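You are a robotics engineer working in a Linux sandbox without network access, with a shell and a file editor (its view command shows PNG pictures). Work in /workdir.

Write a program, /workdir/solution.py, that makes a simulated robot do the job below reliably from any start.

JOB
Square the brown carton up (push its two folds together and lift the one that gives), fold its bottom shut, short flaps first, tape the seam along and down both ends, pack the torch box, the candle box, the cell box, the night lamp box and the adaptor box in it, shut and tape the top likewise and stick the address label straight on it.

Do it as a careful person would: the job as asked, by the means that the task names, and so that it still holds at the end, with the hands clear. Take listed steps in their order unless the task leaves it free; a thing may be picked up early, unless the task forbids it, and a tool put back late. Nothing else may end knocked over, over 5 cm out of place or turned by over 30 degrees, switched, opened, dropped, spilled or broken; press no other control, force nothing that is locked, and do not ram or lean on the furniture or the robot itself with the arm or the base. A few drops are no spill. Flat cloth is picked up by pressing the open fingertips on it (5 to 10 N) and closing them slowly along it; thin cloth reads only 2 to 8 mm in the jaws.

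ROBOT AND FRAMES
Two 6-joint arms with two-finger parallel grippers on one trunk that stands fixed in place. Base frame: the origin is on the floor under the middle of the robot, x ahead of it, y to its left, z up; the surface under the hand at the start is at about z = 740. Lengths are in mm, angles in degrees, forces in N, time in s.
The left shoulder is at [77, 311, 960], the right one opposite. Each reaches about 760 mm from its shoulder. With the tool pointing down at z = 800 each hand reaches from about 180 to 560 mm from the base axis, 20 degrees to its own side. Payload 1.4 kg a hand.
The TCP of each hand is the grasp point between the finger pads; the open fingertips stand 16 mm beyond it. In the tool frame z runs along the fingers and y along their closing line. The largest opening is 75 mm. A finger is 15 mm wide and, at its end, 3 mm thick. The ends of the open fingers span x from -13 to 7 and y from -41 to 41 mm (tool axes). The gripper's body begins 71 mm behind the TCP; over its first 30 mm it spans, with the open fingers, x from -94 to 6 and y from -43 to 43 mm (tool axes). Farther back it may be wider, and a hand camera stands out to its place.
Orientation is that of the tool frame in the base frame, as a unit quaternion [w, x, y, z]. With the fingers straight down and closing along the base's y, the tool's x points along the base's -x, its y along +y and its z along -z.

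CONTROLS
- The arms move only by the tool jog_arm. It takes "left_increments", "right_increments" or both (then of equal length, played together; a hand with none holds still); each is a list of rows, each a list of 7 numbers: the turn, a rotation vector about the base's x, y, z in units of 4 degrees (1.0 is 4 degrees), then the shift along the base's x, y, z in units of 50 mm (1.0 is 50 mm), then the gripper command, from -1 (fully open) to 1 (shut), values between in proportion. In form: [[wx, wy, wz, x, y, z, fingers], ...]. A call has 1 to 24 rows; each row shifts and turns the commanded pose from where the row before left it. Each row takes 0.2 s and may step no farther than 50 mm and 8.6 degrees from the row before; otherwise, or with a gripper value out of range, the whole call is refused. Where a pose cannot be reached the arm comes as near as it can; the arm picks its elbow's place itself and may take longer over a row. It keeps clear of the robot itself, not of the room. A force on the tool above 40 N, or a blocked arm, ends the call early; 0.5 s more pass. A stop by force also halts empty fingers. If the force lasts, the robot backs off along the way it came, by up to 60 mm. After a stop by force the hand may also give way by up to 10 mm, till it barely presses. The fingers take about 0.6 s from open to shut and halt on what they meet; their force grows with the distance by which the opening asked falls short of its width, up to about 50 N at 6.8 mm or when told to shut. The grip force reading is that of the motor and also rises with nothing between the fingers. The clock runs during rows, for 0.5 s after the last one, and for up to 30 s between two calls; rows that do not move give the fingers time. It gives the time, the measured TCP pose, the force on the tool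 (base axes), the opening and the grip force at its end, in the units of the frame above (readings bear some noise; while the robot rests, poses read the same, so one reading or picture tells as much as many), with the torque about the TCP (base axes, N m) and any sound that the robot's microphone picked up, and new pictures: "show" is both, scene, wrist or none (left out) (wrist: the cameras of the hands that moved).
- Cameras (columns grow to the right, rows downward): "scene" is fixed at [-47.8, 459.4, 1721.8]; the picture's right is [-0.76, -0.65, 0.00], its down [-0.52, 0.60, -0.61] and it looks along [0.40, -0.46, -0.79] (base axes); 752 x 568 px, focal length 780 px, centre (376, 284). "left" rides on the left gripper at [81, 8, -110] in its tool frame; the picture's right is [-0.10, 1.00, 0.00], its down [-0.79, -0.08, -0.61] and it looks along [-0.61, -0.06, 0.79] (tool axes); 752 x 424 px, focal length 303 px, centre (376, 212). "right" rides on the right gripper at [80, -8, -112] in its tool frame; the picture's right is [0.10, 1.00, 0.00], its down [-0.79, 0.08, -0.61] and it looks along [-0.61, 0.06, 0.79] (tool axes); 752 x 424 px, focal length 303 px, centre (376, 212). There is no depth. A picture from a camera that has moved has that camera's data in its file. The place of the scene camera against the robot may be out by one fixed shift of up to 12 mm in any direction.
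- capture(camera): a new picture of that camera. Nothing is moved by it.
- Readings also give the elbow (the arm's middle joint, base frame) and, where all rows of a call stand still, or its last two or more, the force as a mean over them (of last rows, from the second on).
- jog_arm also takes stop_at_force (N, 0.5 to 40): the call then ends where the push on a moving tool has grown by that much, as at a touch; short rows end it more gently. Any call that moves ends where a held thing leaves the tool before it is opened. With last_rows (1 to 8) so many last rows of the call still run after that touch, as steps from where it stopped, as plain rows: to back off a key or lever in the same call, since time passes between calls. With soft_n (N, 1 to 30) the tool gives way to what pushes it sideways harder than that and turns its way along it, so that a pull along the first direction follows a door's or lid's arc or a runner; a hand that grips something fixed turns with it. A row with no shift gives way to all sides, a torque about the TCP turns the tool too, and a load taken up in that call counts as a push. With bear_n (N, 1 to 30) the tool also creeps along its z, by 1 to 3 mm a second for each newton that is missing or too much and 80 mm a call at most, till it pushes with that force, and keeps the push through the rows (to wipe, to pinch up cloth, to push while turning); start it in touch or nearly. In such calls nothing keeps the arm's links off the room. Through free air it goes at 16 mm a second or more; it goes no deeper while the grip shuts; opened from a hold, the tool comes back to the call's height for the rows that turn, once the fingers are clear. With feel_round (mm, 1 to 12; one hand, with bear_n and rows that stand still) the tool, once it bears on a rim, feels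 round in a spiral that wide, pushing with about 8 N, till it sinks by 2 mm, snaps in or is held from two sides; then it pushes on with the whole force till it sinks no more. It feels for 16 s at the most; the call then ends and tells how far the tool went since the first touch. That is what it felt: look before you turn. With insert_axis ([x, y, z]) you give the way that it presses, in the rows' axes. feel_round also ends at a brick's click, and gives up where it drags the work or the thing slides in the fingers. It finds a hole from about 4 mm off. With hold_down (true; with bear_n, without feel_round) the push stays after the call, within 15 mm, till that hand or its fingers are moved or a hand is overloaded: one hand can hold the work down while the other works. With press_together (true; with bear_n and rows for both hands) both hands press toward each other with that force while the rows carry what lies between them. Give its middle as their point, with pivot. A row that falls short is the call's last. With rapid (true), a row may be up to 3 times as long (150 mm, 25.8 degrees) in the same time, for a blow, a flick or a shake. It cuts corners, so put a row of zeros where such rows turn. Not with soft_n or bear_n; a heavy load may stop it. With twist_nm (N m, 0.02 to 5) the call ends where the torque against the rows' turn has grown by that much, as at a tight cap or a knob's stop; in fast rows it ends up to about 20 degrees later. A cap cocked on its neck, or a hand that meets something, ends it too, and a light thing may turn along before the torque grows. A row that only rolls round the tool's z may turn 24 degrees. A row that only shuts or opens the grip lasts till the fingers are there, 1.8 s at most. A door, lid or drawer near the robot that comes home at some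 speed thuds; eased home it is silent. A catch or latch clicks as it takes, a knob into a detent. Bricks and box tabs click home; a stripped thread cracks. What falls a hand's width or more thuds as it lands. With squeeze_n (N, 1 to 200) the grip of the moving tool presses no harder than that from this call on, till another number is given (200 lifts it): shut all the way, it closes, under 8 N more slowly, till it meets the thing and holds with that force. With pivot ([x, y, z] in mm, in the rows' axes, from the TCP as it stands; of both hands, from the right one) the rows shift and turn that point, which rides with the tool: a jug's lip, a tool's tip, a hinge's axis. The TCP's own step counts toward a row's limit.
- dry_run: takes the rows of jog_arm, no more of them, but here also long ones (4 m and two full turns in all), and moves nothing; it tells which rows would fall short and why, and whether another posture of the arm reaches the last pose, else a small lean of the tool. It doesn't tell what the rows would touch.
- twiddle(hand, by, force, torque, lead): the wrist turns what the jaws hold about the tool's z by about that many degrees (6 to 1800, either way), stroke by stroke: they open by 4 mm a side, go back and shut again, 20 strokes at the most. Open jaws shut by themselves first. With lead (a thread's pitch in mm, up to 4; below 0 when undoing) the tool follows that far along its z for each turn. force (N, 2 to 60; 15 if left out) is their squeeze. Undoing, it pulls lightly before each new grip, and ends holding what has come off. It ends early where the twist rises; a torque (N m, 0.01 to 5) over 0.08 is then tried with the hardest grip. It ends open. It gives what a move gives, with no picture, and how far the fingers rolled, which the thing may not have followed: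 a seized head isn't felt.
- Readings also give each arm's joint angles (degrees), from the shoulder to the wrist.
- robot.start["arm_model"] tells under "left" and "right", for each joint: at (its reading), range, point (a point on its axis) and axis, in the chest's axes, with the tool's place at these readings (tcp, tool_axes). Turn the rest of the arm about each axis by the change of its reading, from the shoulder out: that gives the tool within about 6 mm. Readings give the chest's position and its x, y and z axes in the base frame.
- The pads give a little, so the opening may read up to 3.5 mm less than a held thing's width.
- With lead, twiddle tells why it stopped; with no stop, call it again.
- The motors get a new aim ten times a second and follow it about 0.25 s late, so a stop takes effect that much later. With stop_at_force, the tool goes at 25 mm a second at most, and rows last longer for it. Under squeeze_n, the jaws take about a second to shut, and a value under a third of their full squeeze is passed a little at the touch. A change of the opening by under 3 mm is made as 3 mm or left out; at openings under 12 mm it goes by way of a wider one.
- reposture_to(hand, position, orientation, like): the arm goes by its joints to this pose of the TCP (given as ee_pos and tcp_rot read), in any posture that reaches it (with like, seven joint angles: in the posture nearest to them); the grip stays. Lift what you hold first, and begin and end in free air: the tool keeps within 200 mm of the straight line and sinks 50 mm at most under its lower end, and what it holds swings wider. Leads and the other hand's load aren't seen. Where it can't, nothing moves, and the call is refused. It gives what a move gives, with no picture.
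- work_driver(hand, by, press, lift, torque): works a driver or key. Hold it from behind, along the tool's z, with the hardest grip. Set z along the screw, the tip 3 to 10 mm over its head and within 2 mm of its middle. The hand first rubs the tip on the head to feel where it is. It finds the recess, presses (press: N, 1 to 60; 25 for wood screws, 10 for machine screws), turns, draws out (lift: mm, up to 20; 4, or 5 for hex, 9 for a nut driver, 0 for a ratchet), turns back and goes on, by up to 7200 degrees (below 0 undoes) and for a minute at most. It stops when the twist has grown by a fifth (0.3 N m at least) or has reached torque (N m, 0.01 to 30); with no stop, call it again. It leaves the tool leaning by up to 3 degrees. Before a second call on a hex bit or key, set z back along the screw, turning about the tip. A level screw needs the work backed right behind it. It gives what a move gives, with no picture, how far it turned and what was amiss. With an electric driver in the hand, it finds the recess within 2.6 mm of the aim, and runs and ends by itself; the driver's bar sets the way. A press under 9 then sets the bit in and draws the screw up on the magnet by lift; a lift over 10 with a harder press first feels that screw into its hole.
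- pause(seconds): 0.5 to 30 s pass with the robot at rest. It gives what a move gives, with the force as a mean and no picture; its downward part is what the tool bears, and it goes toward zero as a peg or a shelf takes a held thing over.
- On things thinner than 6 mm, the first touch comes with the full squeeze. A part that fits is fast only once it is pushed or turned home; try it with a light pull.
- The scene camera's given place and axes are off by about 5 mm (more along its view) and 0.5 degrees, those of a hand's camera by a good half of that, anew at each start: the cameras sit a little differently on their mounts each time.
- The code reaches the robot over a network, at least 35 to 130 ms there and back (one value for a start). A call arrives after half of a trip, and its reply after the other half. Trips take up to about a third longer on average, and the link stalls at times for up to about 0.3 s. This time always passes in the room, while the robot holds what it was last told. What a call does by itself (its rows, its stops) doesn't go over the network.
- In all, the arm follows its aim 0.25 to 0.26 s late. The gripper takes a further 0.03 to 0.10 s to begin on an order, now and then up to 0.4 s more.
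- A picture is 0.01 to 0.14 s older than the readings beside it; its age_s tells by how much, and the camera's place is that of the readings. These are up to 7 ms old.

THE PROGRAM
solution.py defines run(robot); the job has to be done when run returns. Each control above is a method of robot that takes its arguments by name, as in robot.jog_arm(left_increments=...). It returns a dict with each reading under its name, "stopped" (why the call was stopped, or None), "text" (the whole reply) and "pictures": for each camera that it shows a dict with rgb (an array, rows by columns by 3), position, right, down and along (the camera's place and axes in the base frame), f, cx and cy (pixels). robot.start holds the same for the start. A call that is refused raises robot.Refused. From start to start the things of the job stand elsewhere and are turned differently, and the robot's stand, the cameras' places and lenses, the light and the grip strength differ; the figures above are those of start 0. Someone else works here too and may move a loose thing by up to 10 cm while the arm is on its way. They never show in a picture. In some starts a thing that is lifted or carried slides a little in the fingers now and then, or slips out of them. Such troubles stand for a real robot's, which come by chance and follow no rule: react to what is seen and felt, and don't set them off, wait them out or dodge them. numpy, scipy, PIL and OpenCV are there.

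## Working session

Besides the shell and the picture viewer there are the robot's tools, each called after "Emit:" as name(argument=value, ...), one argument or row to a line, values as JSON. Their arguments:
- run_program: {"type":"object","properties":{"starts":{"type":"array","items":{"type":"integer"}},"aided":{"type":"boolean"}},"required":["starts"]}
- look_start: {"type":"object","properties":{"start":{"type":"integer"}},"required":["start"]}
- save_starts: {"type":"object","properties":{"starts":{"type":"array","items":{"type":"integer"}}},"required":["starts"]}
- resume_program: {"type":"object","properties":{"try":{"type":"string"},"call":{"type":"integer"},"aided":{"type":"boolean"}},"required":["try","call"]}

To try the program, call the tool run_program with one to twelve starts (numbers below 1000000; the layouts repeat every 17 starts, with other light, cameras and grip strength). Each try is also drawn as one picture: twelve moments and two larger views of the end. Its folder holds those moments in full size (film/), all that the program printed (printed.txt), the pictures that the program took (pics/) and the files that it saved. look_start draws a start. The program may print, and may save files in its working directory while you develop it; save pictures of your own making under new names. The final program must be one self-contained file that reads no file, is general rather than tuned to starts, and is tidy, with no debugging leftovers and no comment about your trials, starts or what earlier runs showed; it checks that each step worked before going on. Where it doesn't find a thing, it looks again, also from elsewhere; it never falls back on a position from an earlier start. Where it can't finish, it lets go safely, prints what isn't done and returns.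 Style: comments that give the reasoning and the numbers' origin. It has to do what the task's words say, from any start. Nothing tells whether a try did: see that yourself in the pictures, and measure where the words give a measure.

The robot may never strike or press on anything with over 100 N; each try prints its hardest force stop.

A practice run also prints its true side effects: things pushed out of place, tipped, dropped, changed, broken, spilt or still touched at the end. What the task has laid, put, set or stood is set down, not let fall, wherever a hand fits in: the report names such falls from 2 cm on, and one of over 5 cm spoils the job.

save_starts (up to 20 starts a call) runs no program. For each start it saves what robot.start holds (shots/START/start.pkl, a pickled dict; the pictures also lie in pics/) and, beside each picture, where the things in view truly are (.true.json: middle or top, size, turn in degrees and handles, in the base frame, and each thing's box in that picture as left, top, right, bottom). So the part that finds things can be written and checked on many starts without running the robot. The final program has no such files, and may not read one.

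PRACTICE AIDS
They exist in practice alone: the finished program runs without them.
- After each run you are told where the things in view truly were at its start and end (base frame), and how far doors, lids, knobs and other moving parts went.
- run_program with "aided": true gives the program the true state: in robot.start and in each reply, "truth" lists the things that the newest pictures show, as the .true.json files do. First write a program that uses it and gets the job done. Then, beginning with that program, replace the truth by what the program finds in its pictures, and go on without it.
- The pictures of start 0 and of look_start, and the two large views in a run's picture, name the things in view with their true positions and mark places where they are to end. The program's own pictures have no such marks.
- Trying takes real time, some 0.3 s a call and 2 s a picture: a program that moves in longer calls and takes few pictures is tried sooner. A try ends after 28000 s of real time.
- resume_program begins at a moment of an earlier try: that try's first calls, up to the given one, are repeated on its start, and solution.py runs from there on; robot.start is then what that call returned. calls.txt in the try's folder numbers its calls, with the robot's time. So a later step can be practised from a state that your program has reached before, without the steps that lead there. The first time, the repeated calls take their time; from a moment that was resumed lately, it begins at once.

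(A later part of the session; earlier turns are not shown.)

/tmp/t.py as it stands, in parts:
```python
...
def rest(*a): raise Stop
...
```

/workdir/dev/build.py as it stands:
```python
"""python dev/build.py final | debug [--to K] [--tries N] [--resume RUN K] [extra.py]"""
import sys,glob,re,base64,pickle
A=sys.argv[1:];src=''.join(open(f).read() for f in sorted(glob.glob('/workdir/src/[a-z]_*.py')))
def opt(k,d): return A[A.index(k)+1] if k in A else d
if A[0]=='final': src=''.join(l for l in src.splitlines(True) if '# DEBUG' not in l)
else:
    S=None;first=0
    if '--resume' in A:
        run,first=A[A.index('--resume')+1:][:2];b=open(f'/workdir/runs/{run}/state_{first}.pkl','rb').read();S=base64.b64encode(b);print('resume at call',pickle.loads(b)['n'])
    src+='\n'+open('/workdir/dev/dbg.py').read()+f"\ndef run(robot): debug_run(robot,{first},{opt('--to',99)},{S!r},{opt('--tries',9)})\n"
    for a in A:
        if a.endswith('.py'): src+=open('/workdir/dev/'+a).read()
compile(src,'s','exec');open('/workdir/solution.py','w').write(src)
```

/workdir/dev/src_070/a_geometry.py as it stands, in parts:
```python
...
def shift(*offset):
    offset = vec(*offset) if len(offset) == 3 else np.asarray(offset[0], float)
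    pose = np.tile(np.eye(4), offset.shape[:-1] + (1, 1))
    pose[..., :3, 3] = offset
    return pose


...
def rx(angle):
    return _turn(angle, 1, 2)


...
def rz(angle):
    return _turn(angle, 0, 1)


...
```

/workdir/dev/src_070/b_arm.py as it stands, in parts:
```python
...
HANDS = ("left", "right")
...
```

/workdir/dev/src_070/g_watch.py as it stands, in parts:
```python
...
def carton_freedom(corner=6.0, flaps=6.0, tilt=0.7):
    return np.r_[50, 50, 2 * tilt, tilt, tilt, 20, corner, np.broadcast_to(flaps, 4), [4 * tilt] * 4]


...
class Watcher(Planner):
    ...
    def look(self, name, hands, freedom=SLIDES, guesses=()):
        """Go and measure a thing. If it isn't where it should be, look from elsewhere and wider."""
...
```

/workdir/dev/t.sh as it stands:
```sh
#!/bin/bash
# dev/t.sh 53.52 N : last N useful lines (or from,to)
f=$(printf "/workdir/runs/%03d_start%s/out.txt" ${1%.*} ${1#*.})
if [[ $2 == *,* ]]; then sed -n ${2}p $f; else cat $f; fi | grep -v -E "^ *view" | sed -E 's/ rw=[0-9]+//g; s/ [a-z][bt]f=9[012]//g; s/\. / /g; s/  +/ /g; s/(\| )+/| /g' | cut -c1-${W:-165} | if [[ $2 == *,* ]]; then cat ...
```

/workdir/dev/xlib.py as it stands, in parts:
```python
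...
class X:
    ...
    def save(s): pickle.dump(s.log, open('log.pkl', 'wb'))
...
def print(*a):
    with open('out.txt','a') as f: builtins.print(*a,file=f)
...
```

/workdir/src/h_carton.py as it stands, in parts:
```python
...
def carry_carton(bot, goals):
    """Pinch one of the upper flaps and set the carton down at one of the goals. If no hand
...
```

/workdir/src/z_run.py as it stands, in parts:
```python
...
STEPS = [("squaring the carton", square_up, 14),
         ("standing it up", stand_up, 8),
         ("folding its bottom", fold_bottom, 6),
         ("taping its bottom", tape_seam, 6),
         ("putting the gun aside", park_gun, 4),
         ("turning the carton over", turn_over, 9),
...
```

View /tmp/m.png

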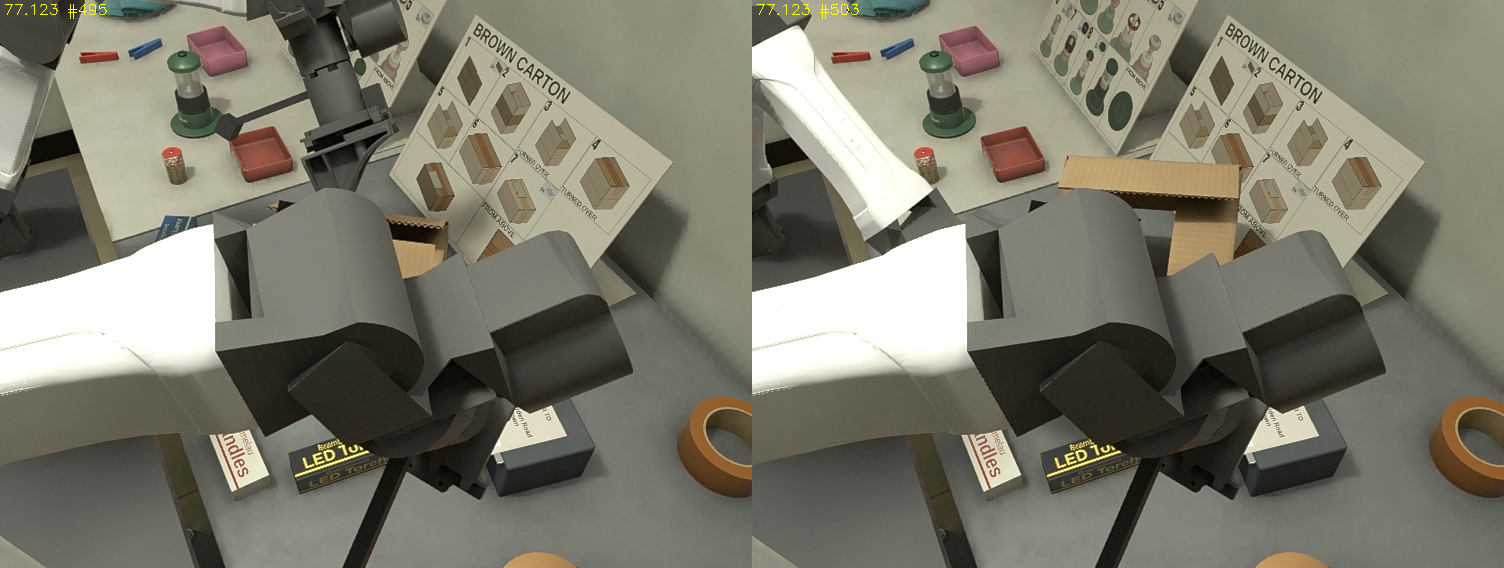

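```bash
cd /workdir; cat > dev/x_topple.py <<'E'
def _topple(bot, attempt):
    global choose
    c = bot.look("carton", HANDS, carton_freedom(3, 15))
    old = choose
    def high(risk, low, hi, what, *a, **k):
        if what == "carry the carton": low = (*low[:3], 70, low[4])
        return old(risk, low, hi, what, *a, **k)
    choose = high
    carry_carton(bot, [shift(10, 10, 0) @ c.pose @ rz(-10) @ rx(90)])
    choose = old
    bot.rest("left")
    bot.look("carton", HANDS, carton_freedom(3, 15))
STEPS[3] = ("topple", _topple, 1)
STEPS[4] = ("recover", back_to_work, 4)
E
python dev/build.py debug --to 5 --tries 14 --resume 076_start123 3 x_topple.py
```

```text
resume at call 485
```

Emit:
resume_program(
  try="076_start123",
  call=485,
  aided=true,
)

```text
start 123: the program ran to its end; ended at 921 s after 45 calls; force stops 0; side effects: none; picture: runs/078_start123/film.png
truly, at the start (base frame, mm): brown carton middle [379.0, 41.0, 742.0], turned -103.0 degrees; torch box middle [344.0, 352.0, 759.0], turned -49.0 degrees; brown carton inside top [335.0, 51.0, 818.0], turned -103.0 degrees; candle box middle [366.0, 217.0, 755.0], turned -7.0 degrees; cell box middle [452.0, 317.0, 752.0], turned 84.0 degrees; night lamp box middle [585.0, 126.0, 760.0], turned -53.0 degrees; adaptor box middle [523.0, 226.0, 760.0], turned -73.0 degrees; address label middle [538.0, -218.0, 815.0], turned -102.0 degrees; brown carton back bottom flap middle [259.0, -86.0, 751.0], turned to 0.0 degrees (shut 90.0, open 0.0); brown carton right bottom flap middle [255.0, -121.0, 744.0], turned to -0.0 degrees (shut 90.0, open 0.0); brown carton back wall middle [346.0, -105.0, 751.0], turned to 178.0 degrees (shut 90.0, open 0.0); brown carton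 right wall middle [338.0, -139.0, 744.0], turned to 2.0 degrees (shut 90.0, open 0.0); lantern hood middle [405.0, 630.0, 874.0], turned -90.0 degrees; leaking battery middle [325.0, 480.0, 771.0], turned -90.0 degrees; brown carton front bottom flap middle [292.0, 61.0, 742.0], turned to 0.0 degrees (shut 90.0, open 0.0); lantern globe middle [405.0, 630.0, 834.0], turned -90.0 degrees
truly, at the end (base frame, mm): brown carton middle [500.0, 77.0, 866.0], turned 144.0 degrees; torch box middle [356.0, -149.0, 759.0], turned -6.0 degrees; brown carton inside top [455.0, 15.0, 911.0], turned 144.0 degrees; candle box middle [242.0, -71.0, 755.0], turned -89.0 degrees; cell box middle [237.0, 218.0, 752.0], turned -91.0 degrees; night lamp box middle [278.0, 307.0, 760.0], turned 60.0 degrees; adaptor box middle [234.0, 120.0, 760.0], turned -96.0 degrees; address label middle [538.0, -218.0, 815.0], turned -102.0 degrees; red tape gun middle [425.0, -414.0, 769.0], turned -1.0 degrees; brown carton right bottom flap middle [392.0, 58.0, 912.0], turned to 92.4 degrees (shut 90.0, open 0.0); leaking battery middle [325.0, 480.0, 771.0], turned -90.0 degrees; brown carton right wall middle [361.0, 81.0, 866.0], turned to 87.4 degrees (shut 90.0, open 0.0); brown carton back bottom flap middle [420.0, -23.0, 945.0], turned to 43.2 degrees (shut 90.0, open 0.0); brown carton front bottom flap middle [482.0, 52.0, 940.0], turned to 53.3 degrees (shut 90.0, open 0.0); lantern hood middle [405.0, 630.0, 874.0], turned -90.0 degrees; brown carton back wall middle [405.0, -44.0, 866.0], turned to 92.6 degrees (shut 90.0, open 0.0)
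truly, parts that move: brown carton back bottom flap turns from 90 (shut) to 0 (open) degrees: 0 at the start, 0 to 47.7 on the way, 43.2 at the end; brown carton right bottom flap turns from 90 (shut) to 0 (open) degrees: -0 at the start, -0 to 93.3 on the way, 92.4 at the end; brown carton back wall turns from 90 (shut) to 0 (open) degrees: 178 at the start, 92.5 to 178 on the way, 92.6 at the end; brown carton right wall turns from 90 (shut) to 0 (open) degrees: 2 at the start, 2 to 87.5 on the way, 87.4 at the end; brown carton front bottom flap turns from 90 (shut) to 0 (open) degrees: 0 at the start, 0 to 56.9 on the way, 53.3 at the end; brown carton left bottom flap turns from 90 (shut) to 0 (open) degrees: 95.3 at the start, 94.4 to 95.3 on the way, 94.4 at the end; brown carton right top flap turns from 90 (shut) to 0 (open) degrees: -0.1 at the start, -0.1 to -0.1 on the way, -0.1 at the end; brown carton left wall turns from 90 (shut) to 0 (open) degrees: 87.4 at the start, 87.4 to 87.5 on the way, 87.4 at the end
```

```bash
cd /workdir; W=170 dev/t.sh 78.123 60
```

```text
== 3 topple call 485 t=844 cpu=0
 see #490 carton 0.93 [449 17 863.] -36.4 c 86.8 [94 53 95 45.] err [ 4 -2 -3.] | [496, 80, 866] yaw 144.0 tilt 90 bbf=48 fbf=53 lbf=95 lw=87 rbf=93
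 plan carry the carton [-19.4 27.5 0.2 70 13.7] risk 0.08
 by left 3
 see #495 carton 0.95 [447 19 865.] -36.6 c 88.3 [93 53 95 48.] err [ 0 1 -2.] | [496, 80, 866] yaw 144.0 tilt 90 bbf=48 fbf=53 lbf=95 lw=87 rbf=93
 see #509 carton 0.94 [460 40 815.] -45.2 c 87.6 [95 52 95 44.] err [ 3 1 -3.] | [461, 39, 895] yaw 135.0 tilt 180 bbf=46 fbf=53 ftf=2 lbf=94 lw=88
== 4 recover call 509 t=882 cpu=6
 plan carry the carton [-13.1 24 0.3 14 10.7] risk 0.03
 by left 3
 see #514 carton 0.96 [460 38 820.] -44.4 c 86.6 [95 51 96 44.] err [ 4 -2 1.] | [461, 39, 895] yaw 135.0 tilt 180 bbf=46 fbf=53 ftf=2 lbf=94 lw=88
 see #527 carton 0.94 [453 14 862.] -35.8 c 86.7 [93 54 98 41.] err [ 4 -1 -4.] | [500, 77, 866] yaw 144.0 tilt 90 bbf=43 fbf=53 ftf=2 lbf=94 lw=87
== end call 527 t=914 cpu=11
 #530 [500, 77, 866] yaw 144.0 tilt 90 bbf=43 fbf=53 ftf=2 lbf=94 lw=87
END all done
```

```bash
cd /workdir; python - <<'E'
from PIL import Image
im=Image.open('runs/070_start122/film.png');print(im.size)
E
grep -h "label at" runs/070_start*/out.txt; for s in 120 122 125 126 127 128 129 130 133 134 135; do echo $s $(grep "#" runs/070_start$s/out.txt | tail -1 | cut -c1-200); done
```

```text
(1280, 1000)
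  label at [-9.1  3.1 58.2] 1.6
  label at [-5.1  2.9 56.8] 1.3
  label at [-4.9 -2.6 54.8] 1.5
  label at [-2.9  2.4 54.6] 3.6
  label at [-5.  -0.7 55.6] 0.7
  label at [-4.7  3.  54.8] 2.2
  label at [-1.5  4.5 55.4] 0.4
  label at [-4.3 -3.5 54.6] -0.7
  label at [-6.8 -3.9 55.2] 0.8
  label at [-3.3  4.2 56.6] 0.8
  label at [-7.3  6.8 55.7] -0.6
120 #1029 [406, -3, 792] yaw 156.0 tilt 90 bbf=90 btf=90 fbf=90 ftf=90 lbf=90 ltf=90 lw=88 rbf=90 rtf=91 rw=88
122 #837 [423, -15, 792] yaw 157.0 tilt 90 bbf=90 btf=90 fbf=90 ftf=90 lbf=90 ltf=90 lw=88 rbf=90 rtf=97 rw=88
125 #775 [476, 108, 792] yaw -27.0 tilt 90 bbf=90 btf=90 fbf=90 ftf=90 lbf=90 ltf=90 lw=87 rbf=90 rtf=90 rw=87
126 #886 [398, -37, 792] yaw 154.0 tilt 90 bbf=90 btf=90 fbf=90 ftf=90 lbf=90 ltf=90 lw=88 rbf=90 rtf=92 rw=88
127 #747 [483, 141, 792] yaw -28.0 tilt 90 bbf=90 btf=90 fbf=90 ftf=90 lbf=90 ltf=92 lw=87 rbf=90 rtf=90 rw=87
128 #783 [414, -4, 792] yaw 152.0 tilt 90 bbf=90 btf=90 fbf=90 ftf=90 lbf=90 ltf=90 lw=87 rbf=90 rtf=94 rw=87
129 #824 [400, -11, 792] yaw 159.0 tilt 90 bbf=90 btf=90 fbf=90 ftf=90 lbf=90 ltf=90 lw=88 rbf=91 rtf=92 rw=88
130 #774 [408, 7, 792] yaw 154.0 tilt 90 bbf=90 btf=90 fbf=90 ftf=90 lbf=90 ltf=90 lw=87 rbf=90 rtf=91 rw=87
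133 #824 [401, -33, 792] yaw 151.0 tilt 90 bbf=90 btf=90 fbf=90 ftf=90 lbf=90 ltf=90 lw=88 rbf=90 rtf=90 rw=88
134 #813 [407, -6, 792] yaw 155.0 tilt 90 bbf=90 btf=90 fbf=90 ftf=90 lbf=90 ltf=90 lw=87 rbf=90 rtf=90 rw=87
135 #1008 [408, 44, 792] yaw 155.0 tilt 90 bbf=90 btf=90 fbf=90 ftf=90 lbf=90 ltf=90 lw=88 rbf=90 rtf=90 rw=88
```

View /workdir/runs/070_start122/film.png

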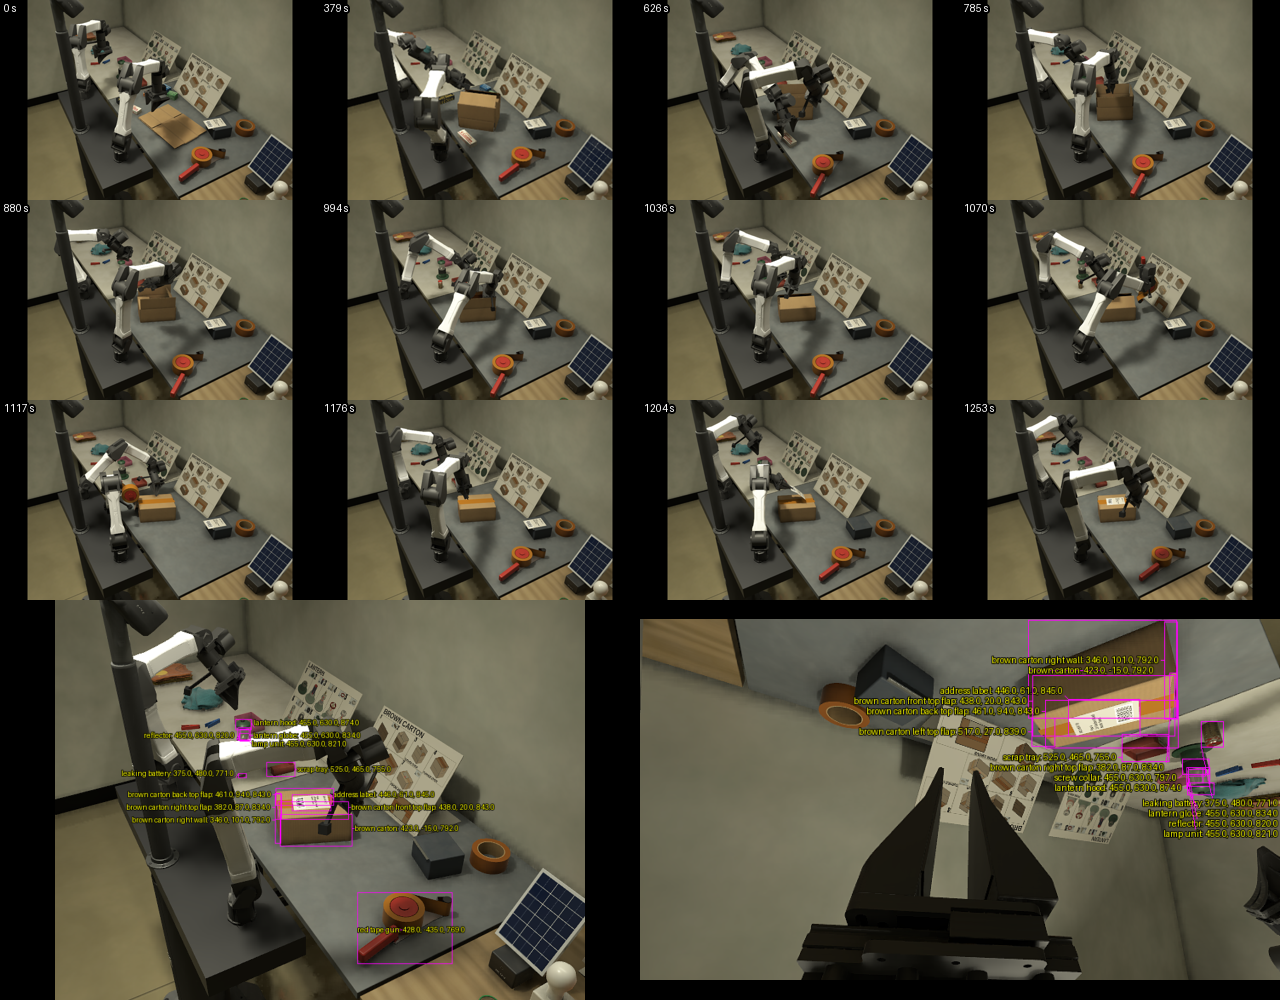

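```bash
cd /workdir; cat > dev/ends.py <<'E'
"""python dev/ends.py RUN [starts]: last left-camera and scene pictures of each start"""
import sys,glob,os
from PIL import Image,ImageDraw
runs=[d for d in sorted(glob.glob('/workdir/runs/%03d_start*'%int(sys.argv[1]))) if len(sys.argv)<3 or d.split('start')[1] in sys.argv[2:]]
W=Image.new('RGB',(4*470,(len(runs)+3)//4*330))
for i,d in enumerate(runs):
    p=sorted(glob.glob(d+'/pics/*left.png'),key=lambda f:int(os.path.basename(f).split('_')[0]))[-1]
    im=Image.open(p).convert('RGB')
    import numpy as np
    a=np.array(im).astype(int);m=(a[...,0]-a[...,2]>45)&(a[...,0]>110);ys,xs=np.nonzero(m)
    cx=int(np.clip(np.median(xs),235,752-235));im=im.crop((cx-235,0,cx+235,330))
    ImageDraw.Draw(im).text((3,3),os.path.basename(d),fill='yellow');W.paste(im,(i%4*470,i//4*330))
W.save('/tmp/m.png')
E
python dev/ends.py 70
```

```text
(no output)
```

View /tmp/m.png

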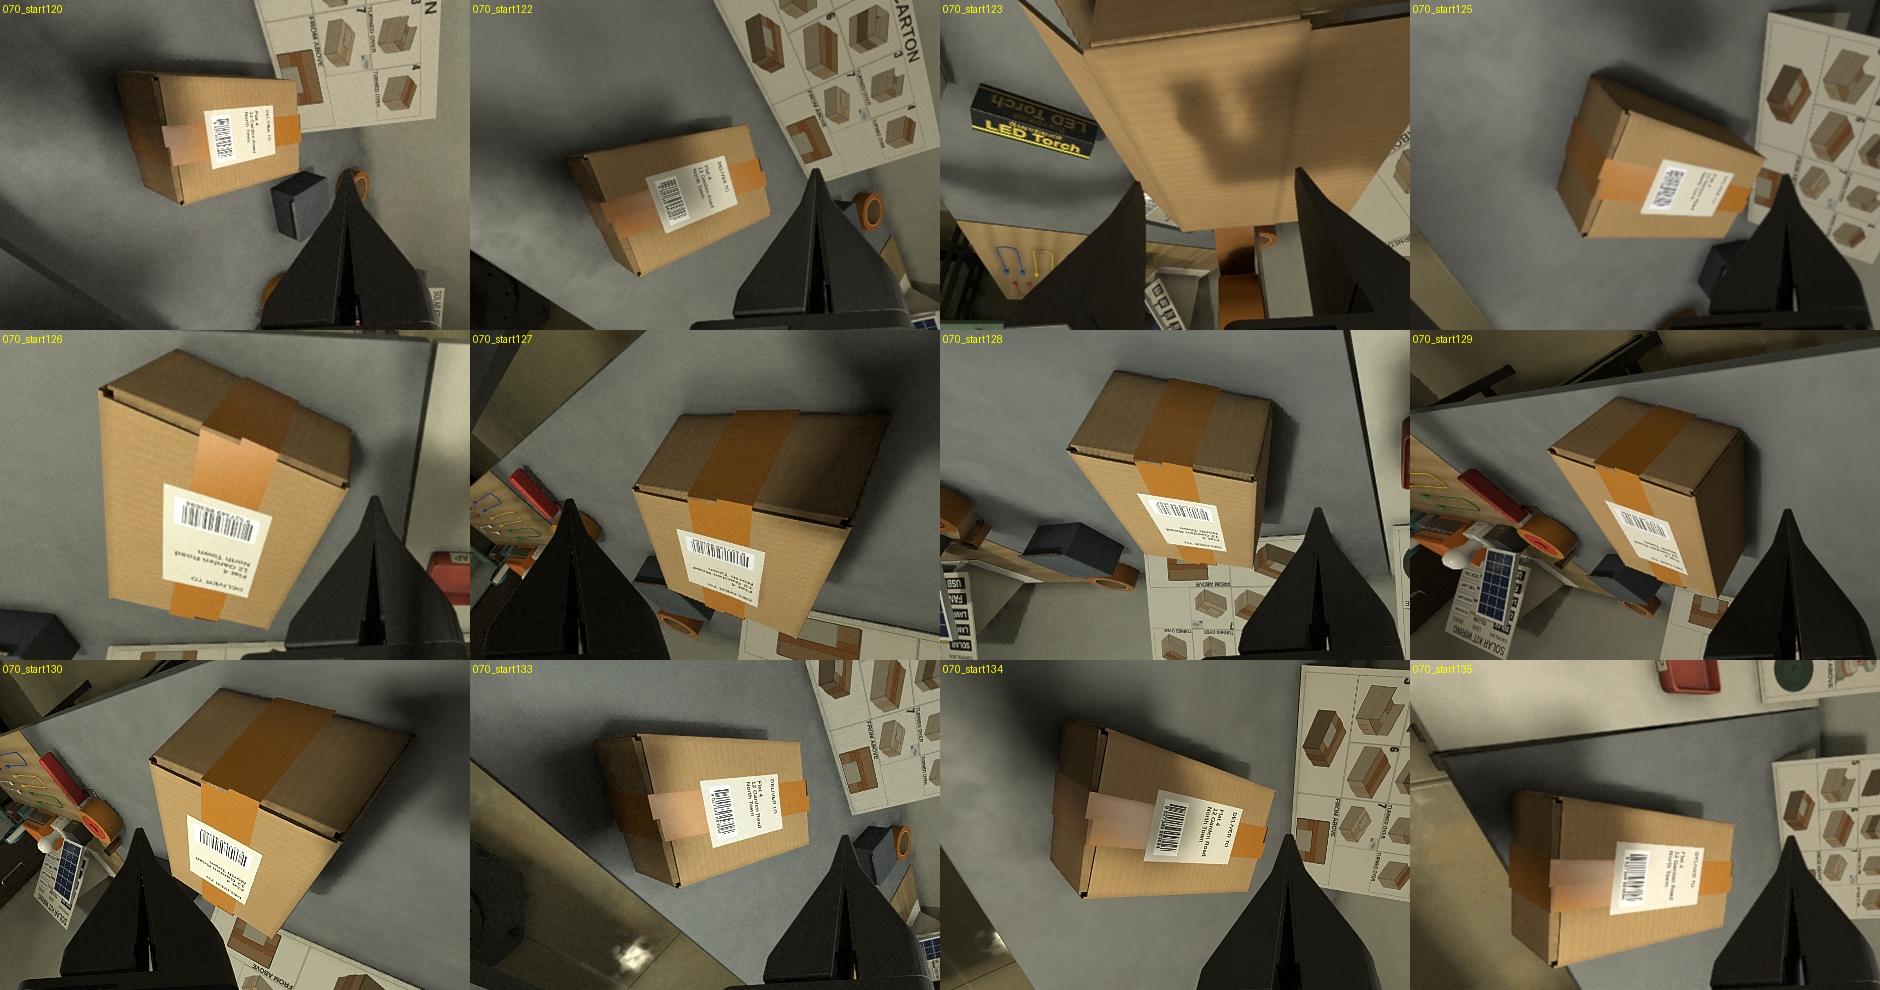

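```bash
cd /workdir; cp -r src dev/src_078; cat src/a_* src/b_* src/f_*
```

```text
import copy
import re
from contextlib import suppress
from functools import partial

import cv2
import numpy as np
from scipy import ndimage, optimize
from scipy.spatial.transform import Rotation

# ---------------------------------------------------------------------------------------------
# Geometry. A pose is a 4 x 4 matrix; lengths are in mm and angles in degrees. All functions
# take stacks of their arguments too, so that many candidate moves are judged in one go.
# ---------------------------------------------------------------------------------------------


def vec(*parts):
    return np.stack(np.broadcast_arrays(*parts), -1).astype(float)


def norm(v):
    return np.linalg.norm(v, axis=-1)


def unit(v):
    v = np.asarray(v, float)
    return v / np.maximum(norm(v), 1e-9)[..., None]


def sin(angle):
    return np.sin(np.radians(angle))


def cos(angle):
    return np.cos(np.radians(angle))


def atan2(y, x):
    return np.degrees(np.arctan2(y, x))


def wrap(angle, period=360):
    return (angle + period / 2) % period - period / 2


def shift(*offset):
    offset = vec(*offset) if len(offset) == 3 else np.asarray(offset[0], float)
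    pose = np.tile(np.eye(4), offset.shape[:-1] + (1, 1))
    pose[..., :3, 3] = offset
    return pose


def _turn(angle, i, j):
    pose = np.tile(np.eye(4), np.shape(angle) + (1, 1))
    pose[..., i, i] = pose[..., j, j] = cos(angle)
    pose[..., j, i] = sin(angle)
    pose[..., i, j] = -pose[..., j, i]
    return pose


def rx(angle):
    return _turn(angle, 1, 2)


def ry(angle):
    return _turn(angle, 2, 0)


def rz(angle):
    return _turn(angle, 0, 1)


def twist(motion):
    """The pose made of a shift (three numbers) and a rotation vector (three more)."""
    pose = shift(motion[:3])
    pose[:3, :3] = cv2.Rodrigues(np.radians(np.asarray(motion[3:6], float)))[0]
    return pose


def rotation_vector(pose):
    return Rotation.from_matrix(pose[..., :3, :3]).as_rotvec(degrees=True)


def inverse(pose):
    return np.linalg.inv(pose)


def origin(pose):
    return pose[..., :3, 3]


def heading(pose):
    return atan2(pose[..., 1, 0], pose[..., 0, 0])


def levelled(pose, level=None):
    """The upright pose with this pose's heading and place, or at another level."""
    x, y, z = origin(pose)
    return shift(x, y, z if level is None else level) @ rz(heading(pose))


def rotate(pose, v):
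    return (pose[..., :3, :3] @ np.asarray(v, float)[..., None])[..., 0]


def place(pose, point):
    return rotate(pose, point) + origin(pose)


def place_all(pose, points):
    """Each of the points (n x 3) under each of the poses."""
    return points @ np.swapaxes(pose[..., :3, :3], -1, -2) + origin(pose)[..., None, :]


def search(merit, low, high, samples=400, rounds=7, rng=np.random.default_rng(0)):
    """The row of numbers between low and high with the greatest merit, and that merit.

    Rows are drawn at random, anew each time; then the best are crossed, and varied less and less."""
    low, high = np.array(low, float), np.array(high, float)
    rows = rng.uniform(low, high, (samples, len(low)))
    merits = np.concatenate([merit(part) for part in np.array_split(rows, 1 + samples // 300)])
    shape = (80, len(low))
    for done in np.linspace(0, 1, rounds):
        best = np.argsort(-merits)[:int(18 - 15 * done ** 0.5)]
        crossed = np.arange(len(low)) < rng.integers(1, 3 * len(low), (shape[0], 1))
        new = np.where(crossed, rows[rng.choice(best, shape[0])], rows[rng.choice(best, shape[0])])
        varied = rng.random(shape) < 3.5 / len(low)
        new = np.clip(new + varied * rng.normal(size=shape) * (high - low) * 0.2 * 0.1 ** done, low, high)
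        rows, merits = np.vstack([rows[best], new]), np.r_[merits[best], merit(new)]
    return rows[np.argmax(merits)], merits.max()


# ---------------------------------------------------------------------------------------------
# The arms. Link lengths and ranges are those of robot.start["arm_model"]; its third joint never
# moves and is left out. The elbow stops at about 20 degrees, short of its listed range.
# ---------------------------------------------------------------------------------------------

HANDS = ("left", "right")
OTHER = {"left": "right", "right": "left"}
MIRROR = {"left": -1.0, "right": 1.0}
ARM_BASE = {"left": vec(60, 300, 960), "right": vec(60, -300, 960)}
JOINT_LOW = vec(-148, -88, 20, -88, 2, -118)
JOINT_HIGH = vec(173, 118, 165, 88, 178, 118)
FLANGE = ry(90) @ shift(44, 0, 166.3)       # from the wrist's centre to the TCP
STIFFNESS = vec(80, 80, 80, 10, 10, 10)     # N m per radian: reported force over the joints' lag
DOWN = ry(180)                              # fingers down, camera on the robot's side
TIP = 16.0                                  # the fingertips lie this far beyond the TCP
FULL_OPENING = 75.0


def _row(start, end, count):
    return np.linspace(start, end, count)


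# Balls (x, y, z, radius) that fill the hand, measured in pictures of one hand taken by the other.
# A finger is a wedge, straight on the camera's side; its y counts from its inner face.
FINGER = np.vstack([_row((7 - r, y, z, r), (back, y, z, r), count) for z, y, r, back, count in (
    (13.5, 1, 2.5, -5, 3), (7, 1.5, 3, -10, 3), (0, 2, 3.5, -15, 4), (-8, 3, 4, -21, 4),
    (-18, 4.5, 5.5, -29, 4), (-30, 6.5, 7, -40, 4), (-44, 9, 9.5, -62, 5), (-60, 11, 12, -81, 5))])
PALM = np.vstack(
    [_row((x, -33, -79, 11), (x, 33, -79, 11), 4) for x in (-84, -44, -4)]      # finger rails
    + [_row((-44, 0, -105, 31), (-44, 0, -166, 31), 3), [(-78, 0, -95, 17)],    # motors
       _row((-6, 0, -122, 8), (64, 0, -120, 8), 6), [(86, 0, -117, 21)]])       # stalk and camera
ARM = ((1, _row((0, 0, 90, 35), (0, 0, 264, 45), 4)),                           # (link, its balls)
       (2, _row((40, 0, 50, 36), (245, 0, 60, 36), 6)),
       (3, np.array([(76, 0, 58, 38), (33, 0, 28, 36)], float)))


def hand_balls(opening):
    finger = FINGER + [0, opening / 2, 0, 0]
    return np.vstack([finger, finger * [1, -1, 1, 1], PALM])


def move_balls(pose, balls):
    centres = place_all(pose, balls[:, :3])
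    return np.concatenate([centres, np.broadcast_to(balls[:, 3:], centres.shape[:-1] + (1,))], -1)


def gaps(balls, blocks):
    """For each ball, its distance from the nearest block. A block is (pose, half sizes)."""
    centres, nearest = balls[..., :3].astype(np.float32), np.float32(500)
    for pose, half in blocks:
        pose = pose.astype(np.float32)
        d = np.abs((centres - origin(pose)[..., None, :]) @ pose[..., :3, :3]) - np.float32(half)
        x, y, z = np.moveaxis(d, -1, 0)
        outside = np.sqrt(np.maximum(x, 0) ** 2 + np.maximum(y, 0) ** 2 + np.maximum(z, 0) ** 2)
        nearest = np.minimum(nearest, outside + np.minimum(np.maximum(np.maximum(x, y), z), 0))
    return nearest - balls[..., 3]


def gap_between(a, b):
    """The distance between two sets of balls."""
    a, b = a.astype(np.float32), b.astype(np.float32)
    pa, pb = a[..., :3], b[..., :3]
    square = ((pa**2).sum(-1)[..., :, None] + (pb**2).sum(-1)[..., None, :]
              - 2 * pa @ np.swapaxes(pb, -1, -2))
    return (np.sqrt(np.abs(square)) - a[..., :, None, 3] - b[..., None, :, 3]).min((-1, -2))


class Linkage:
    """The geometry of one arm."""

    least_bend = 0.0

    def __init__(self, hand, error=np.zeros(6)):
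        self.mirror, self.base = MIRROR[hand], shift(ARM_BASE[hand]) @ twist(error)

    def links(self, q):
        """The frame after each of the six joints."""
        q, s = np.moveaxis(np.asarray(q, float), -1, 0), self.mirror
        frames = [self.base @ rz(s * q[0])]
        for step in (shift(20, 0, 0) @ ry(q[1]), shift(0, 0, 264) @ ry(q[2] - 90),
                     shift(245, 0, 60) @ ry(q[3]), shift(74, 0, 0) @ rz(s * (90 - q[4])), rx(s * q[5])):
            frames.append(frames[-1] @ step)
        return frames

    def tool_pose(self, q):
        return self.links(q)[-1] @ FLANGE

    def joints(self, tool):
        """Joint angles for a tool pose, and the degrees left to the nearest limit (< 0: no reach)."""
        s, wrist = self.mirror, inverse(self.base) @ tool @ inverse(FLANGE)
        x, y, z = np.moveaxis(origin(wrist), -1, 0)
        azimuth = atan2(y, x)
        m = rz(-azimuth) @ wrist
        yaw = np.degrees(np.arcsin(np.clip(m[..., 1, 0], -1, 1)))
        pitch = wrap(atan2(-m[..., 2, 0], m[..., 0, 0]) - 60) + 60
        roll = atan2(-m[..., 1, 2], m[..., 1, 1])
        out, up = np.hypot(x, y) - 20 - 74 * cos(pitch), z + 74 * sin(pitch)
        upper, fore, span = 264.0, np.hypot(245, 60), np.hypot(out, up)
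        bend = np.degrees(np.arccos(np.clip((span**2 - upper**2 - fore**2) / (2 * upper * fore), -1, 1)))
        lacking = np.maximum(0, self.least_bend - bend)
        bend = bend + lacking
        shoulder = atan2(out, up) - atan2(fore * sin(bend), upper + fore * cos(bend))
        elbow = bend + atan2(60, 245)
        q = vec(s * azimuth, shoulder, elbow, pitch + 90 - shoulder - elbow, 90 - s * yaw, s * roll)
        return q, self.spare(q) - lacking - np.maximum(0, span - upper - fore) / 3

    def spare(self, q):
        return np.minimum(q - JOINT_LOW, JOINT_HIGH - q).min(-1)

    def give(self, q, force, at):
        """How far the command has to lead the joints for the tool point `at` to push with `force`."""
        s, frames = self.mirror, self.links(q)
        point = place(frames[-1] @ FLANGE, at)
        axes = ((2, s), (1, 1), (1, 1), (1, 1), (2, -s), (0, s))
        torque = [sign * (np.cross(f[..., :3, axis], point - origin(f)) * force).sum(-1) / 1000
                  for f, (axis, sign) in zip(frames, axes)]
        return np.degrees(vec(*torque) / STIFFNESS)

    def balls(self, q, opening, load=None):
        """The balls of fingers, palm, arm and whatever it carries, in this order."""
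        frames = self.links(q)
        tool = frames[-1] @ FLANGE
        parts = [move_balls(tool, hand_balls(opening))] + [move_balls(frames[i], b) for i, b in ARM]
        return np.concatenate(parts + ([] if load is None else [move_balls(tool, load)]), -2)


# ---------------------------------------------------------------------------------------------
# Seeing. A thing is first found roughly by its colour; then its outline is laid on the edges in
# the pictures. The same fit measures the errors of the joints' readings and the cameras' mounts.
# ---------------------------------------------------------------------------------------------


def above(value, level, width):
    return 0.5 + 0.5 * np.tanh((value - level) / width)


# How likely a pixel has a colour, from log(red / green), log(green / blue) and log(brightness),
# each less that of the grey table, which takes out the light's and the camera's cast.
COLOURS = {
    "brown": lambda u, v, w: above(u, 0.17, 0.06) * above(v, 0.25, 0.1) * above(-u, -0.6, 0.1),
    "orange": lambda u, v, w: above(u, 0.5, 0.15) * above(v, 0.3, 0.2),
    "yellow": lambda u, v, w: above(v - 2 * np.abs(u - 0.04), 0.3, 0.08),
    "red": lambda u, v, w: above(u - v, 0.45, 0.2),
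    "green": lambda u, v, w: above(-u, 0.12, 0.1) * above(v, 0.15, 0.1),
    "blue": lambda u, v, w: above(-u - v, 0.35, 0.2) * above(-v, 0.05, 0.08),
    "white": lambda u, v, w: above(w, 0.35, 0.25) * above(-u - v, -0.45, 0.12),
    "grey": lambda u, v, w: above(-np.abs(u + v), -0.15, 0.05) * above(-np.abs(w), -0.45, 0.15),
    "black": lambda u, v, w: above(-w, 0.6, 0.35),
}
# How far a camera's mount may be out (shift, turn), and for a hand's camera also the base of its
# arm (shift, turn) and the readings of the six joints; after the robot's description.
MOUNT, BASE, JOINTS = slice(0, 6), slice(6, 12), slice(12, 18)
HAND_ERRORS = np.repeat([2.0, 0.3, 8.0, 0.6, 2.0, 2.5], 3)
CAMERA_ERRORS = {"left": HAND_ERRORS, "right": HAND_ERRORS, "scene": np.repeat([8, 0.5, 0, 0, 0, 0], 3)}
JITTER = np.repeat([0.8, 0.2], 3)       # what the play in the joints adds from picture to picture


def sample(image, pixels):
    flat = pixels.reshape(-1, pixels.shape[-2], 2).astype(np.float32)
    return cv2.remap(image, flat, None, cv2.INTER_LINEAR).reshape(pixels.shape[:-1] + image.shape[2:])


def shades_of(rgb):
    """What COLOURS goes by. The 10 grey levels keep the grain in dark places from counting."""
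    return np.log(rgb + 10) @ np.float32([[1, 0, 1 / 3], [-1, 1, 1 / 3], [0, -1, 1 / 3]])


def depth_along(eye, rays, blocks):
    """How far each ray (of length 1) runs before it meets one of the blocks."""
    depth = np.full(rays.shape[:-1], np.inf)
    for pose, half in blocks:
        start, way = place(inverse(pose), eye), rays @ pose[:3, :3] + 1e-12
        a, b = (-half - start) / way, (half - start) / way
        enter, leave = np.minimum(a, b).max(-1), np.maximum(a, b).min(-1)
        depth = np.where((enter < leave) & (enter > 0), np.minimum(depth, enter), depth)
    return depth


class Camera:
    def __init__(self, name):
        self.name = name
        self.errors = np.zeros(18)      # as in CAMERA_ERRORS
        self.grey = None                # the table's colour to this camera
        self.mount = None               # its pose on its hand


class View:
    """A picture, and how the arms stood when it was taken."""

    def __init__(self, camera, picture, arms):
        self.camera, self.focal, self.centre = camera, picture["f"], vec(picture["cx"], picture["cy"]) - 0.5
        self.mount = shift(picture["position"])
        self.mount[:3, :3] = np.transpose([picture[axis] for axis in ("right", "down", "along")])
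        if camera.name in arms:
            self.mount = inverse(arms[camera.name].reading) @ self.mount
        self.arms = {hand: (arm.q - arm.offset, arm.width, arm) for hand, arm in arms.items()}
        self.rgb = cv2.GaussianBlur(np.float32(picture["rgb"]), (0, 0), 0.8)
        self.aim()

    def pose_with(self, errors):
        name = self.camera.name
        pose = self.mount @ twist(errors[MOUNT])
        if name in HANDS:
            pose = Linkage(name, errors[BASE]).tool_pose(self.arms[name][0] + errors[JOINTS]) @ pose
        return pose

    def aim(self):
        """Work out where the camera was, and which pixels the arms leave free."""
        self.pose = self.pose_with(self.camera.errors)
        self.free = np.ones(self.rgb.shape[:2], np.float32)
        balls = [move_balls(inverse(self.pose), fill(BODY[:1], 40) + (0, 0, 0, 12))]
        for hand, (q, width, arm) in self.arms.items():
            if hand == self.camera.name:
                balls.append(move_balls(inverse(self.mount), hand_balls(width)[:-7] + (0, 0, 0, 3)))
            else:
                balls.append(move_balls(inverse(self.pose), arm.balls(q + arm.offset, width) + (0, 0, 0, 18)))
        for x, y, z, radius in np.vstack(balls):
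            if z > radius:
                middle = np.int32(self.centre + vec(x, y) * self.focal / z)
                cv2.circle(self.free, middle.tolist(), int(self.focal * radius / z), 0, -1)

    def project(self, points, pose=None):
        local = place_all(inverse(self.pose if pose is None else pose), points)
        return self.centre + self.focal * local[..., :2] / np.maximum(local[..., 2:], 1)

    def table_shades(self):
        """The shades of the pixels that are neither coloured nor the robot's, on the table."""
        pixels = self.project(vec(*np.meshgrid(np.arange(330, 620, 8), np.arange(-480, 300, 8)), TABLE))
        shades = shades_of(sample(self.rgb, pixels))[sample(self.free, pixels) > 0.99]
        return shades[np.abs(shades[:, 0] + shades[:, 1]) < 0.35]

    def colour(self, name, rgb):
        return COLOURS[name](*np.moveaxis(shades_of(rgb) - np.float32(self.camera.grey), -1, 0))

    def map_of(self, colour):
        """At half size: where the colour shows, and where anything but the robot does."""
        free = self.free[::2, ::2]
        return cv2.blur(np.dstack([self.colour(colour, self.rgb[::2, ::2]) * free, free]), (3, 3))


def find(thing, views, reach, turn, allowed=lambda poses: 1):
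    """The thing, moved over the table to where its colours show on it but not round it."""
    looks, middle, marks = thing.but(skin=thing.marks or thing.skin).looks(), origin(thing.pose), []
    for colour in dict(looks):
        blocks = [b for c, b in looks if c == colour]
        inside = fill(blocks, min(50, max(b[1].max() for b in blocks) / 3))[:, :3] - middle
        centre, size, angle = cv2.minAreaRect(np.float32(corners(blocks) - middle)[:, :2].copy())
        frame = cv2.boxPoints((centre, np.add(size, 24), angle))
        ring = np.linspace(frame, np.roll(frame, 1, 0), 8, endpoint=False).reshape(-1, 2)
        beside = np.argmax(inside[:, 2] - 3 * norm(ring[:, None] - inside[:, :2]), 1)
        ring = vec(*ring.T, inside[beside, 2])      # as high as the thing is next to it
        inside = np.random.default_rng(0).permutation(inside)[:80]
        weights = np.r_[np.ones(len(inside)) / len(inside), -0.8 * np.ones(len(ring)) / len(ring)]
        maps = [view.map_of(colour) for view in views]
        marks.append((np.vstack([inside, ring]), weights, maps))

    def moves(rows):
        return shift(middle) @ shift(rows[..., 0], rows[..., 1], 0) @ rz(rows[..., 2])

    def merit(rows):
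        total = 0
        for points, weights, maps in marks:
            points = place_all(moves(rows), points)
            sums = sum(sample(m, view.project(points) / 2) for m, view in zip(maps, views))
            total = total + sums[..., 0] / (sums[..., 1] + 1) @ weights    # a mean over who sees it
        return total * allowed(moves(rows) @ shift(-middle) @ thing.pose)

    most = np.r_[np.broadcast_to(reach, 2), turn]
    row, _ = search(merit, -most, most, int(300 + most[0] * most[1] / 50), 6)
    close = np.minimum(most, (40, 40, 90))
    row, _ = search(merit, row - close, row + close, 300, 9)
    return thing.but(pose=moves(row) @ shift(-middle) @ thing.pose)


def find_flaps(carton, views):
    """The carton with its upper flaps turned to cover most brown and least else. Its outline
    would fit just as well with a flap taken for shut that truly stands up."""
    gains = [np.minimum(view.map_of("brown"), (0.4, 1)) @ (2.5, -0.5) for view in views]

    def merit(guess):
        total = -2 * np.abs(guess.flaps - carton.flaps).sum()     # a few pixels prove nothing
        for view, gain in zip(views, gains):
            covered = np.zeros(gain.shape, np.uint8)
            for panel in np.int32(np.round(view.project(corners(guess.blocks())) / 2)).reshape(-1, 8, 2):
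                cv2.fillConvexPoly(covered, cv2.convexHull(panel), 1)
            total += gain[covered > 0].sum()
        return total

    best = carton
    for side in (LEFT, RIGHT, FAR, NEAR):
        best = max([best] + [best.folded([side], angle) for angle in range(-40, 91, 10)], key=merit)
    return best


class Outline:
    """Points on the outline of a thing in one view, and the edges that cross near each."""

    def __init__(self, thing, view, others, reach):
        self.view, eye, looks = view, origin(view.pose), thing.looks()
        rows = []       # (frame's number, point, tangent, outward) in that frame
        for number, (colour, (pose, half)) in enumerate(looks):
            seen_from = place(inverse(pose), eye)
            for along, a, b, i, j in [(k, (k + 1) % 3, (k + 2) % 3, i, j)
                                      for k in range(3) for i in (-1, 1) for j in (-1, 1)]:
                # An edge is on the outline where just one of its two faces is turned to the camera.
                if colour and half[along] > 5 and (i * seen_from[a] > half[a]) != (j * seen_from[b] > half[b]):
                    tangent, outward = np.eye(3)[along], i * np.eye(3)[a] + j * np.eye(3)[b]
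                    for t in np.linspace(3 - half[along], half[along] - 3, int(2 + half[along] ** 0.6)):
                        rows.append(np.r_[number, outward * half + t * tangent, tangent, outward])
        for middle, radius in thing.rims:
            if place(inverse(thing.pose), eye)[2] > middle[2] + 20:
                for turned in rz(np.linspace(0, 360, int(6 + radius / 2), endpoint=False)):
                    rows.append(np.r_[-1, middle + radius * turned[:3, 0], turned[:3, 1], turned[:3, 0]])
        rows = np.reshape(rows, (-1, 10))
        self.numbers, self.local = rows[:, 0].astype(int), rows[:, 1:4]
        frames, points = self.frames(thing)[self.numbers], self.points(self.frames(thing))
        across = unit(np.cross(points - eye, rotate(frames, rows[:, 4:7])))
        across *= np.sign((across * rotate(frames, rows[:, 7:])).sum(-1))[:, None]

        def behind(step, blocks):
            return depth_along(eye, unit(points + step * across - eye), blocks) - norm(points - eye)

        # An edge in front of the thing itself counts if it stands well off it, and off the outline.
        close, wide = (behind(step, [b for _, b in looks]) for step in (0.7, 7))
        outer = np.isinf(close) & (self.numbers >= 0)
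        inner = (close > 12) & (wide > 12) & np.isfinite(wide) | (self.numbers < 0)
        pixels = view.project(points)
        tangents = unit(view.project(points + rotate(frames, rows[:, 4:7])) - pixels)
        normals = tangents[:, ::-1] * (1, -1)
        normals *= np.sign(((view.project(points + across) - pixels) * normals).sum(-1))[:, None]
        keep = (outer & np.isinf(wide) | inner & ~outer) & (behind(1, others) > -3)
        keep &= sample(view.free, pixels[:, None] + normals[:, None] * [[-4], [4]]).min(-1) > 0.99
        self.numbers, self.local, self.pixels, self.normals = (
            a[keep] for a in (self.numbers, self.local, pixels, normals))
        if keep.any():
            self.scan(tangents[keep], outer[keep], np.array([c for c, _ in looks])[self.numbers],
                      int(3 + reach * view.focal / norm(points - eye).mean()), min(0.4, 2 / reach))

    def scan(self, tangents, outer, colours, reach, stray):
        """Across each point: where the picture changes most (`at`, in pixels) and how clearly.

        An edge where the thing's colour does not end counts by `stray` only."""
        steps = np.arange(-reach - 3, reach + 4)
        line = self.pixels[:, None] + self.normals[:, None] * steps[:, None]
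        rgb = sum(sample(self.view.rgb, line + t * tangents[:, None]) for t in (-2, 0, 2)) / 3
        shades = shades_of(rgb)
        change = norm(rgb[:, 2:] - rgb[:, :-2])
        before, here, after = change[:, 1:-3], change[:, 2:-2], change[:, 3:-1]
        self.at = steps[3:-3] + 0.5 * (after - before) / np.maximum(2 * here - before - after, 1e-6)
        # Brightness counts for less than colour, since shadows change it too.
        contrast = norm((shades[:, 4:-2] - shades[:, 2:-4]) * (1, 1, 0.4))
        free = sample(self.view.free, line) > 0.99
        self.clear = (here >= before) * (here > after) * free[:, :-6] * free[:, 6:] / (1 + 0.01 / (contrast**2 + 1e-9))
        for colour in set(colours[outer]):
            has = self.view.colour(colour, rgb)
            right = outer & (colours == colour)
            self.clear[right] *= (stray + 1.2 * has[:, :-6] * (1 - has[:, 6:]))[right]
            if colour == "black":   # its yellow print shows better than its edges, but lies within them
                beyond = np.maximum.accumulate(self.view.colour("yellow", rgb)[:, ::-1], 1)[:, ::-1]
                self.clear[right] *= 1 - beyond[right, 6:]

    @staticmethod
    def frames(thing):
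        return np.array([pose for _, (pose, _) in thing.looks()] + [thing.pose])

    def points(self, frames):
        return place(frames[self.numbers], self.local)

    def offsets(self, frames, pose):
        """By how many pixels the points move outward, with the thing and the camera placed so."""
        return ((self.view.project(self.points(frames), pose) - self.pixels) * self.normals).sum(-1)

    def match(self, offsets, blur):
        """The edge that each point is drawn to, and how surely (0 to 1) there is one."""
        pull = self.clear * np.exp(-0.5 * np.minimum(((self.at - offsets[:, None]) / blur) ** 2, 50))
        total = pull.sum(-1) + 1e-9
        return (pull * self.at).sum(-1) / total, total / (total + 0.15)


def fit_once(things, freedoms, views, others, reach, calibrate):
    """Move the things' outlines onto the edges within `reach` mm of them.

    The unknowns, each in units of how far it may be out, are the things' freedoms, a jitter for
    each view and, to calibrate, the cameras' errors. The outlines are linear in them."""
    cameras = list(dict.fromkeys(v.camera for v in views)) if calibrate else []
    ends = np.cumsum([0] + [len(f) for f in freedoms] + [6] * len(views) + [18] * len(cameras))
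    columns = {id(key): slice(a, b) for key, a, b in zip(things + views + cameras, ends, ends[1:])}
    tiny, outlines, expected = 0.01, [], np.zeros(ends[-1])
    for camera in cameras:
        expected[columns[id(camera)]] = -camera.errors / np.maximum(CAMERA_ERRORS[camera.name], 1e-9)
    for thing, freedom in zip(things, freedoms):
        frames = Outline.frames(thing)
        nudged = [Outline.frames(thing.varied(by)) if by.any() else frames for by in tiny * np.diag(freedom)]
        hiding = list(others) + [b for t in things if t is not thing for b in t.blocks()]
        for view in views:
            line = Outline(thing, view, hiding, reach)
            if len(line.pixels) < 5:
                continue
            line.thing, line.slopes = thing, np.zeros((ends[-1], len(line.pixels)))
            line.slopes[columns[id(thing)]] = [line.offsets(f, view.pose) / tiny for f in nudged]
            line.slopes[columns[id(view)]] = [line.offsets(frames, view.pose @ twist(by)) / tiny
                                              for by in tiny * np.diag(JITTER)]
            if calibrate:
                line.slopes[columns[id(view.camera)]] = [
                    line.offsets(frames, view.pose_with(view.camera.errors + by)) / tiny
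                    for by in tiny * np.diag(CAMERA_ERRORS[view.camera.name])]
            outlines.append(line)
    unknowns = np.zeros(ends[-1])
    for share in np.linspace(1, 0, 14):
        normal, right = np.eye(ends[-1]), expected.copy()
        for line in outlines:
            widest = line.at.shape[1] / 4
            blur = max(1.0, widest / 5) ** (1 - share) * widest ** share
            edge, sure = line.match(unknowns @ line.slopes, blur)
            normal += (line.slopes * sure) @ line.slopes.T / (1 + blur) ** 2
            right += (line.slopes * sure) @ edge / (1 + blur) ** 2
        unknowns = np.linalg.solve(normal, right)
    for camera in cameras:
        camera.errors = camera.errors + unknowns[columns[id(camera)]] * CAMERA_ERRORS[camera.name]
    for view in views if calibrate else ():
        view.aim()
    for view in views: view.jitter = unknowns[columns[id(view)]] * JITTER  # DEBUG
    fit_once.lines = [(l, unknowns @ l.slopes) for l in outlines]  # DEBUG
    doubts, fitted = np.sqrt(np.diag(inverse(normal))), []
    for thing, freedom in zip(things, freedoms):
        hits = [line.match(unknowns @ line.slopes, 1.2)[1] > 0.4 for line in outlines if line.thing is thing]
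        fitted.append(thing.varied(unknowns[columns[id(thing)]] * freedom))
        fitted[-1].proof = np.concatenate(hits + [[False] * 5]).mean()  # the share of it that showed
        fitted[-1].doubt = doubts[columns[id(thing)]] * freedom
    return fitted


def fit(things, freedoms, views, others=(), reaches=(14, 4), calibrate=False):
    for reach in reaches:
        things = fit_once(things, freedoms, views, others, reach, calibrate)
    return things
```

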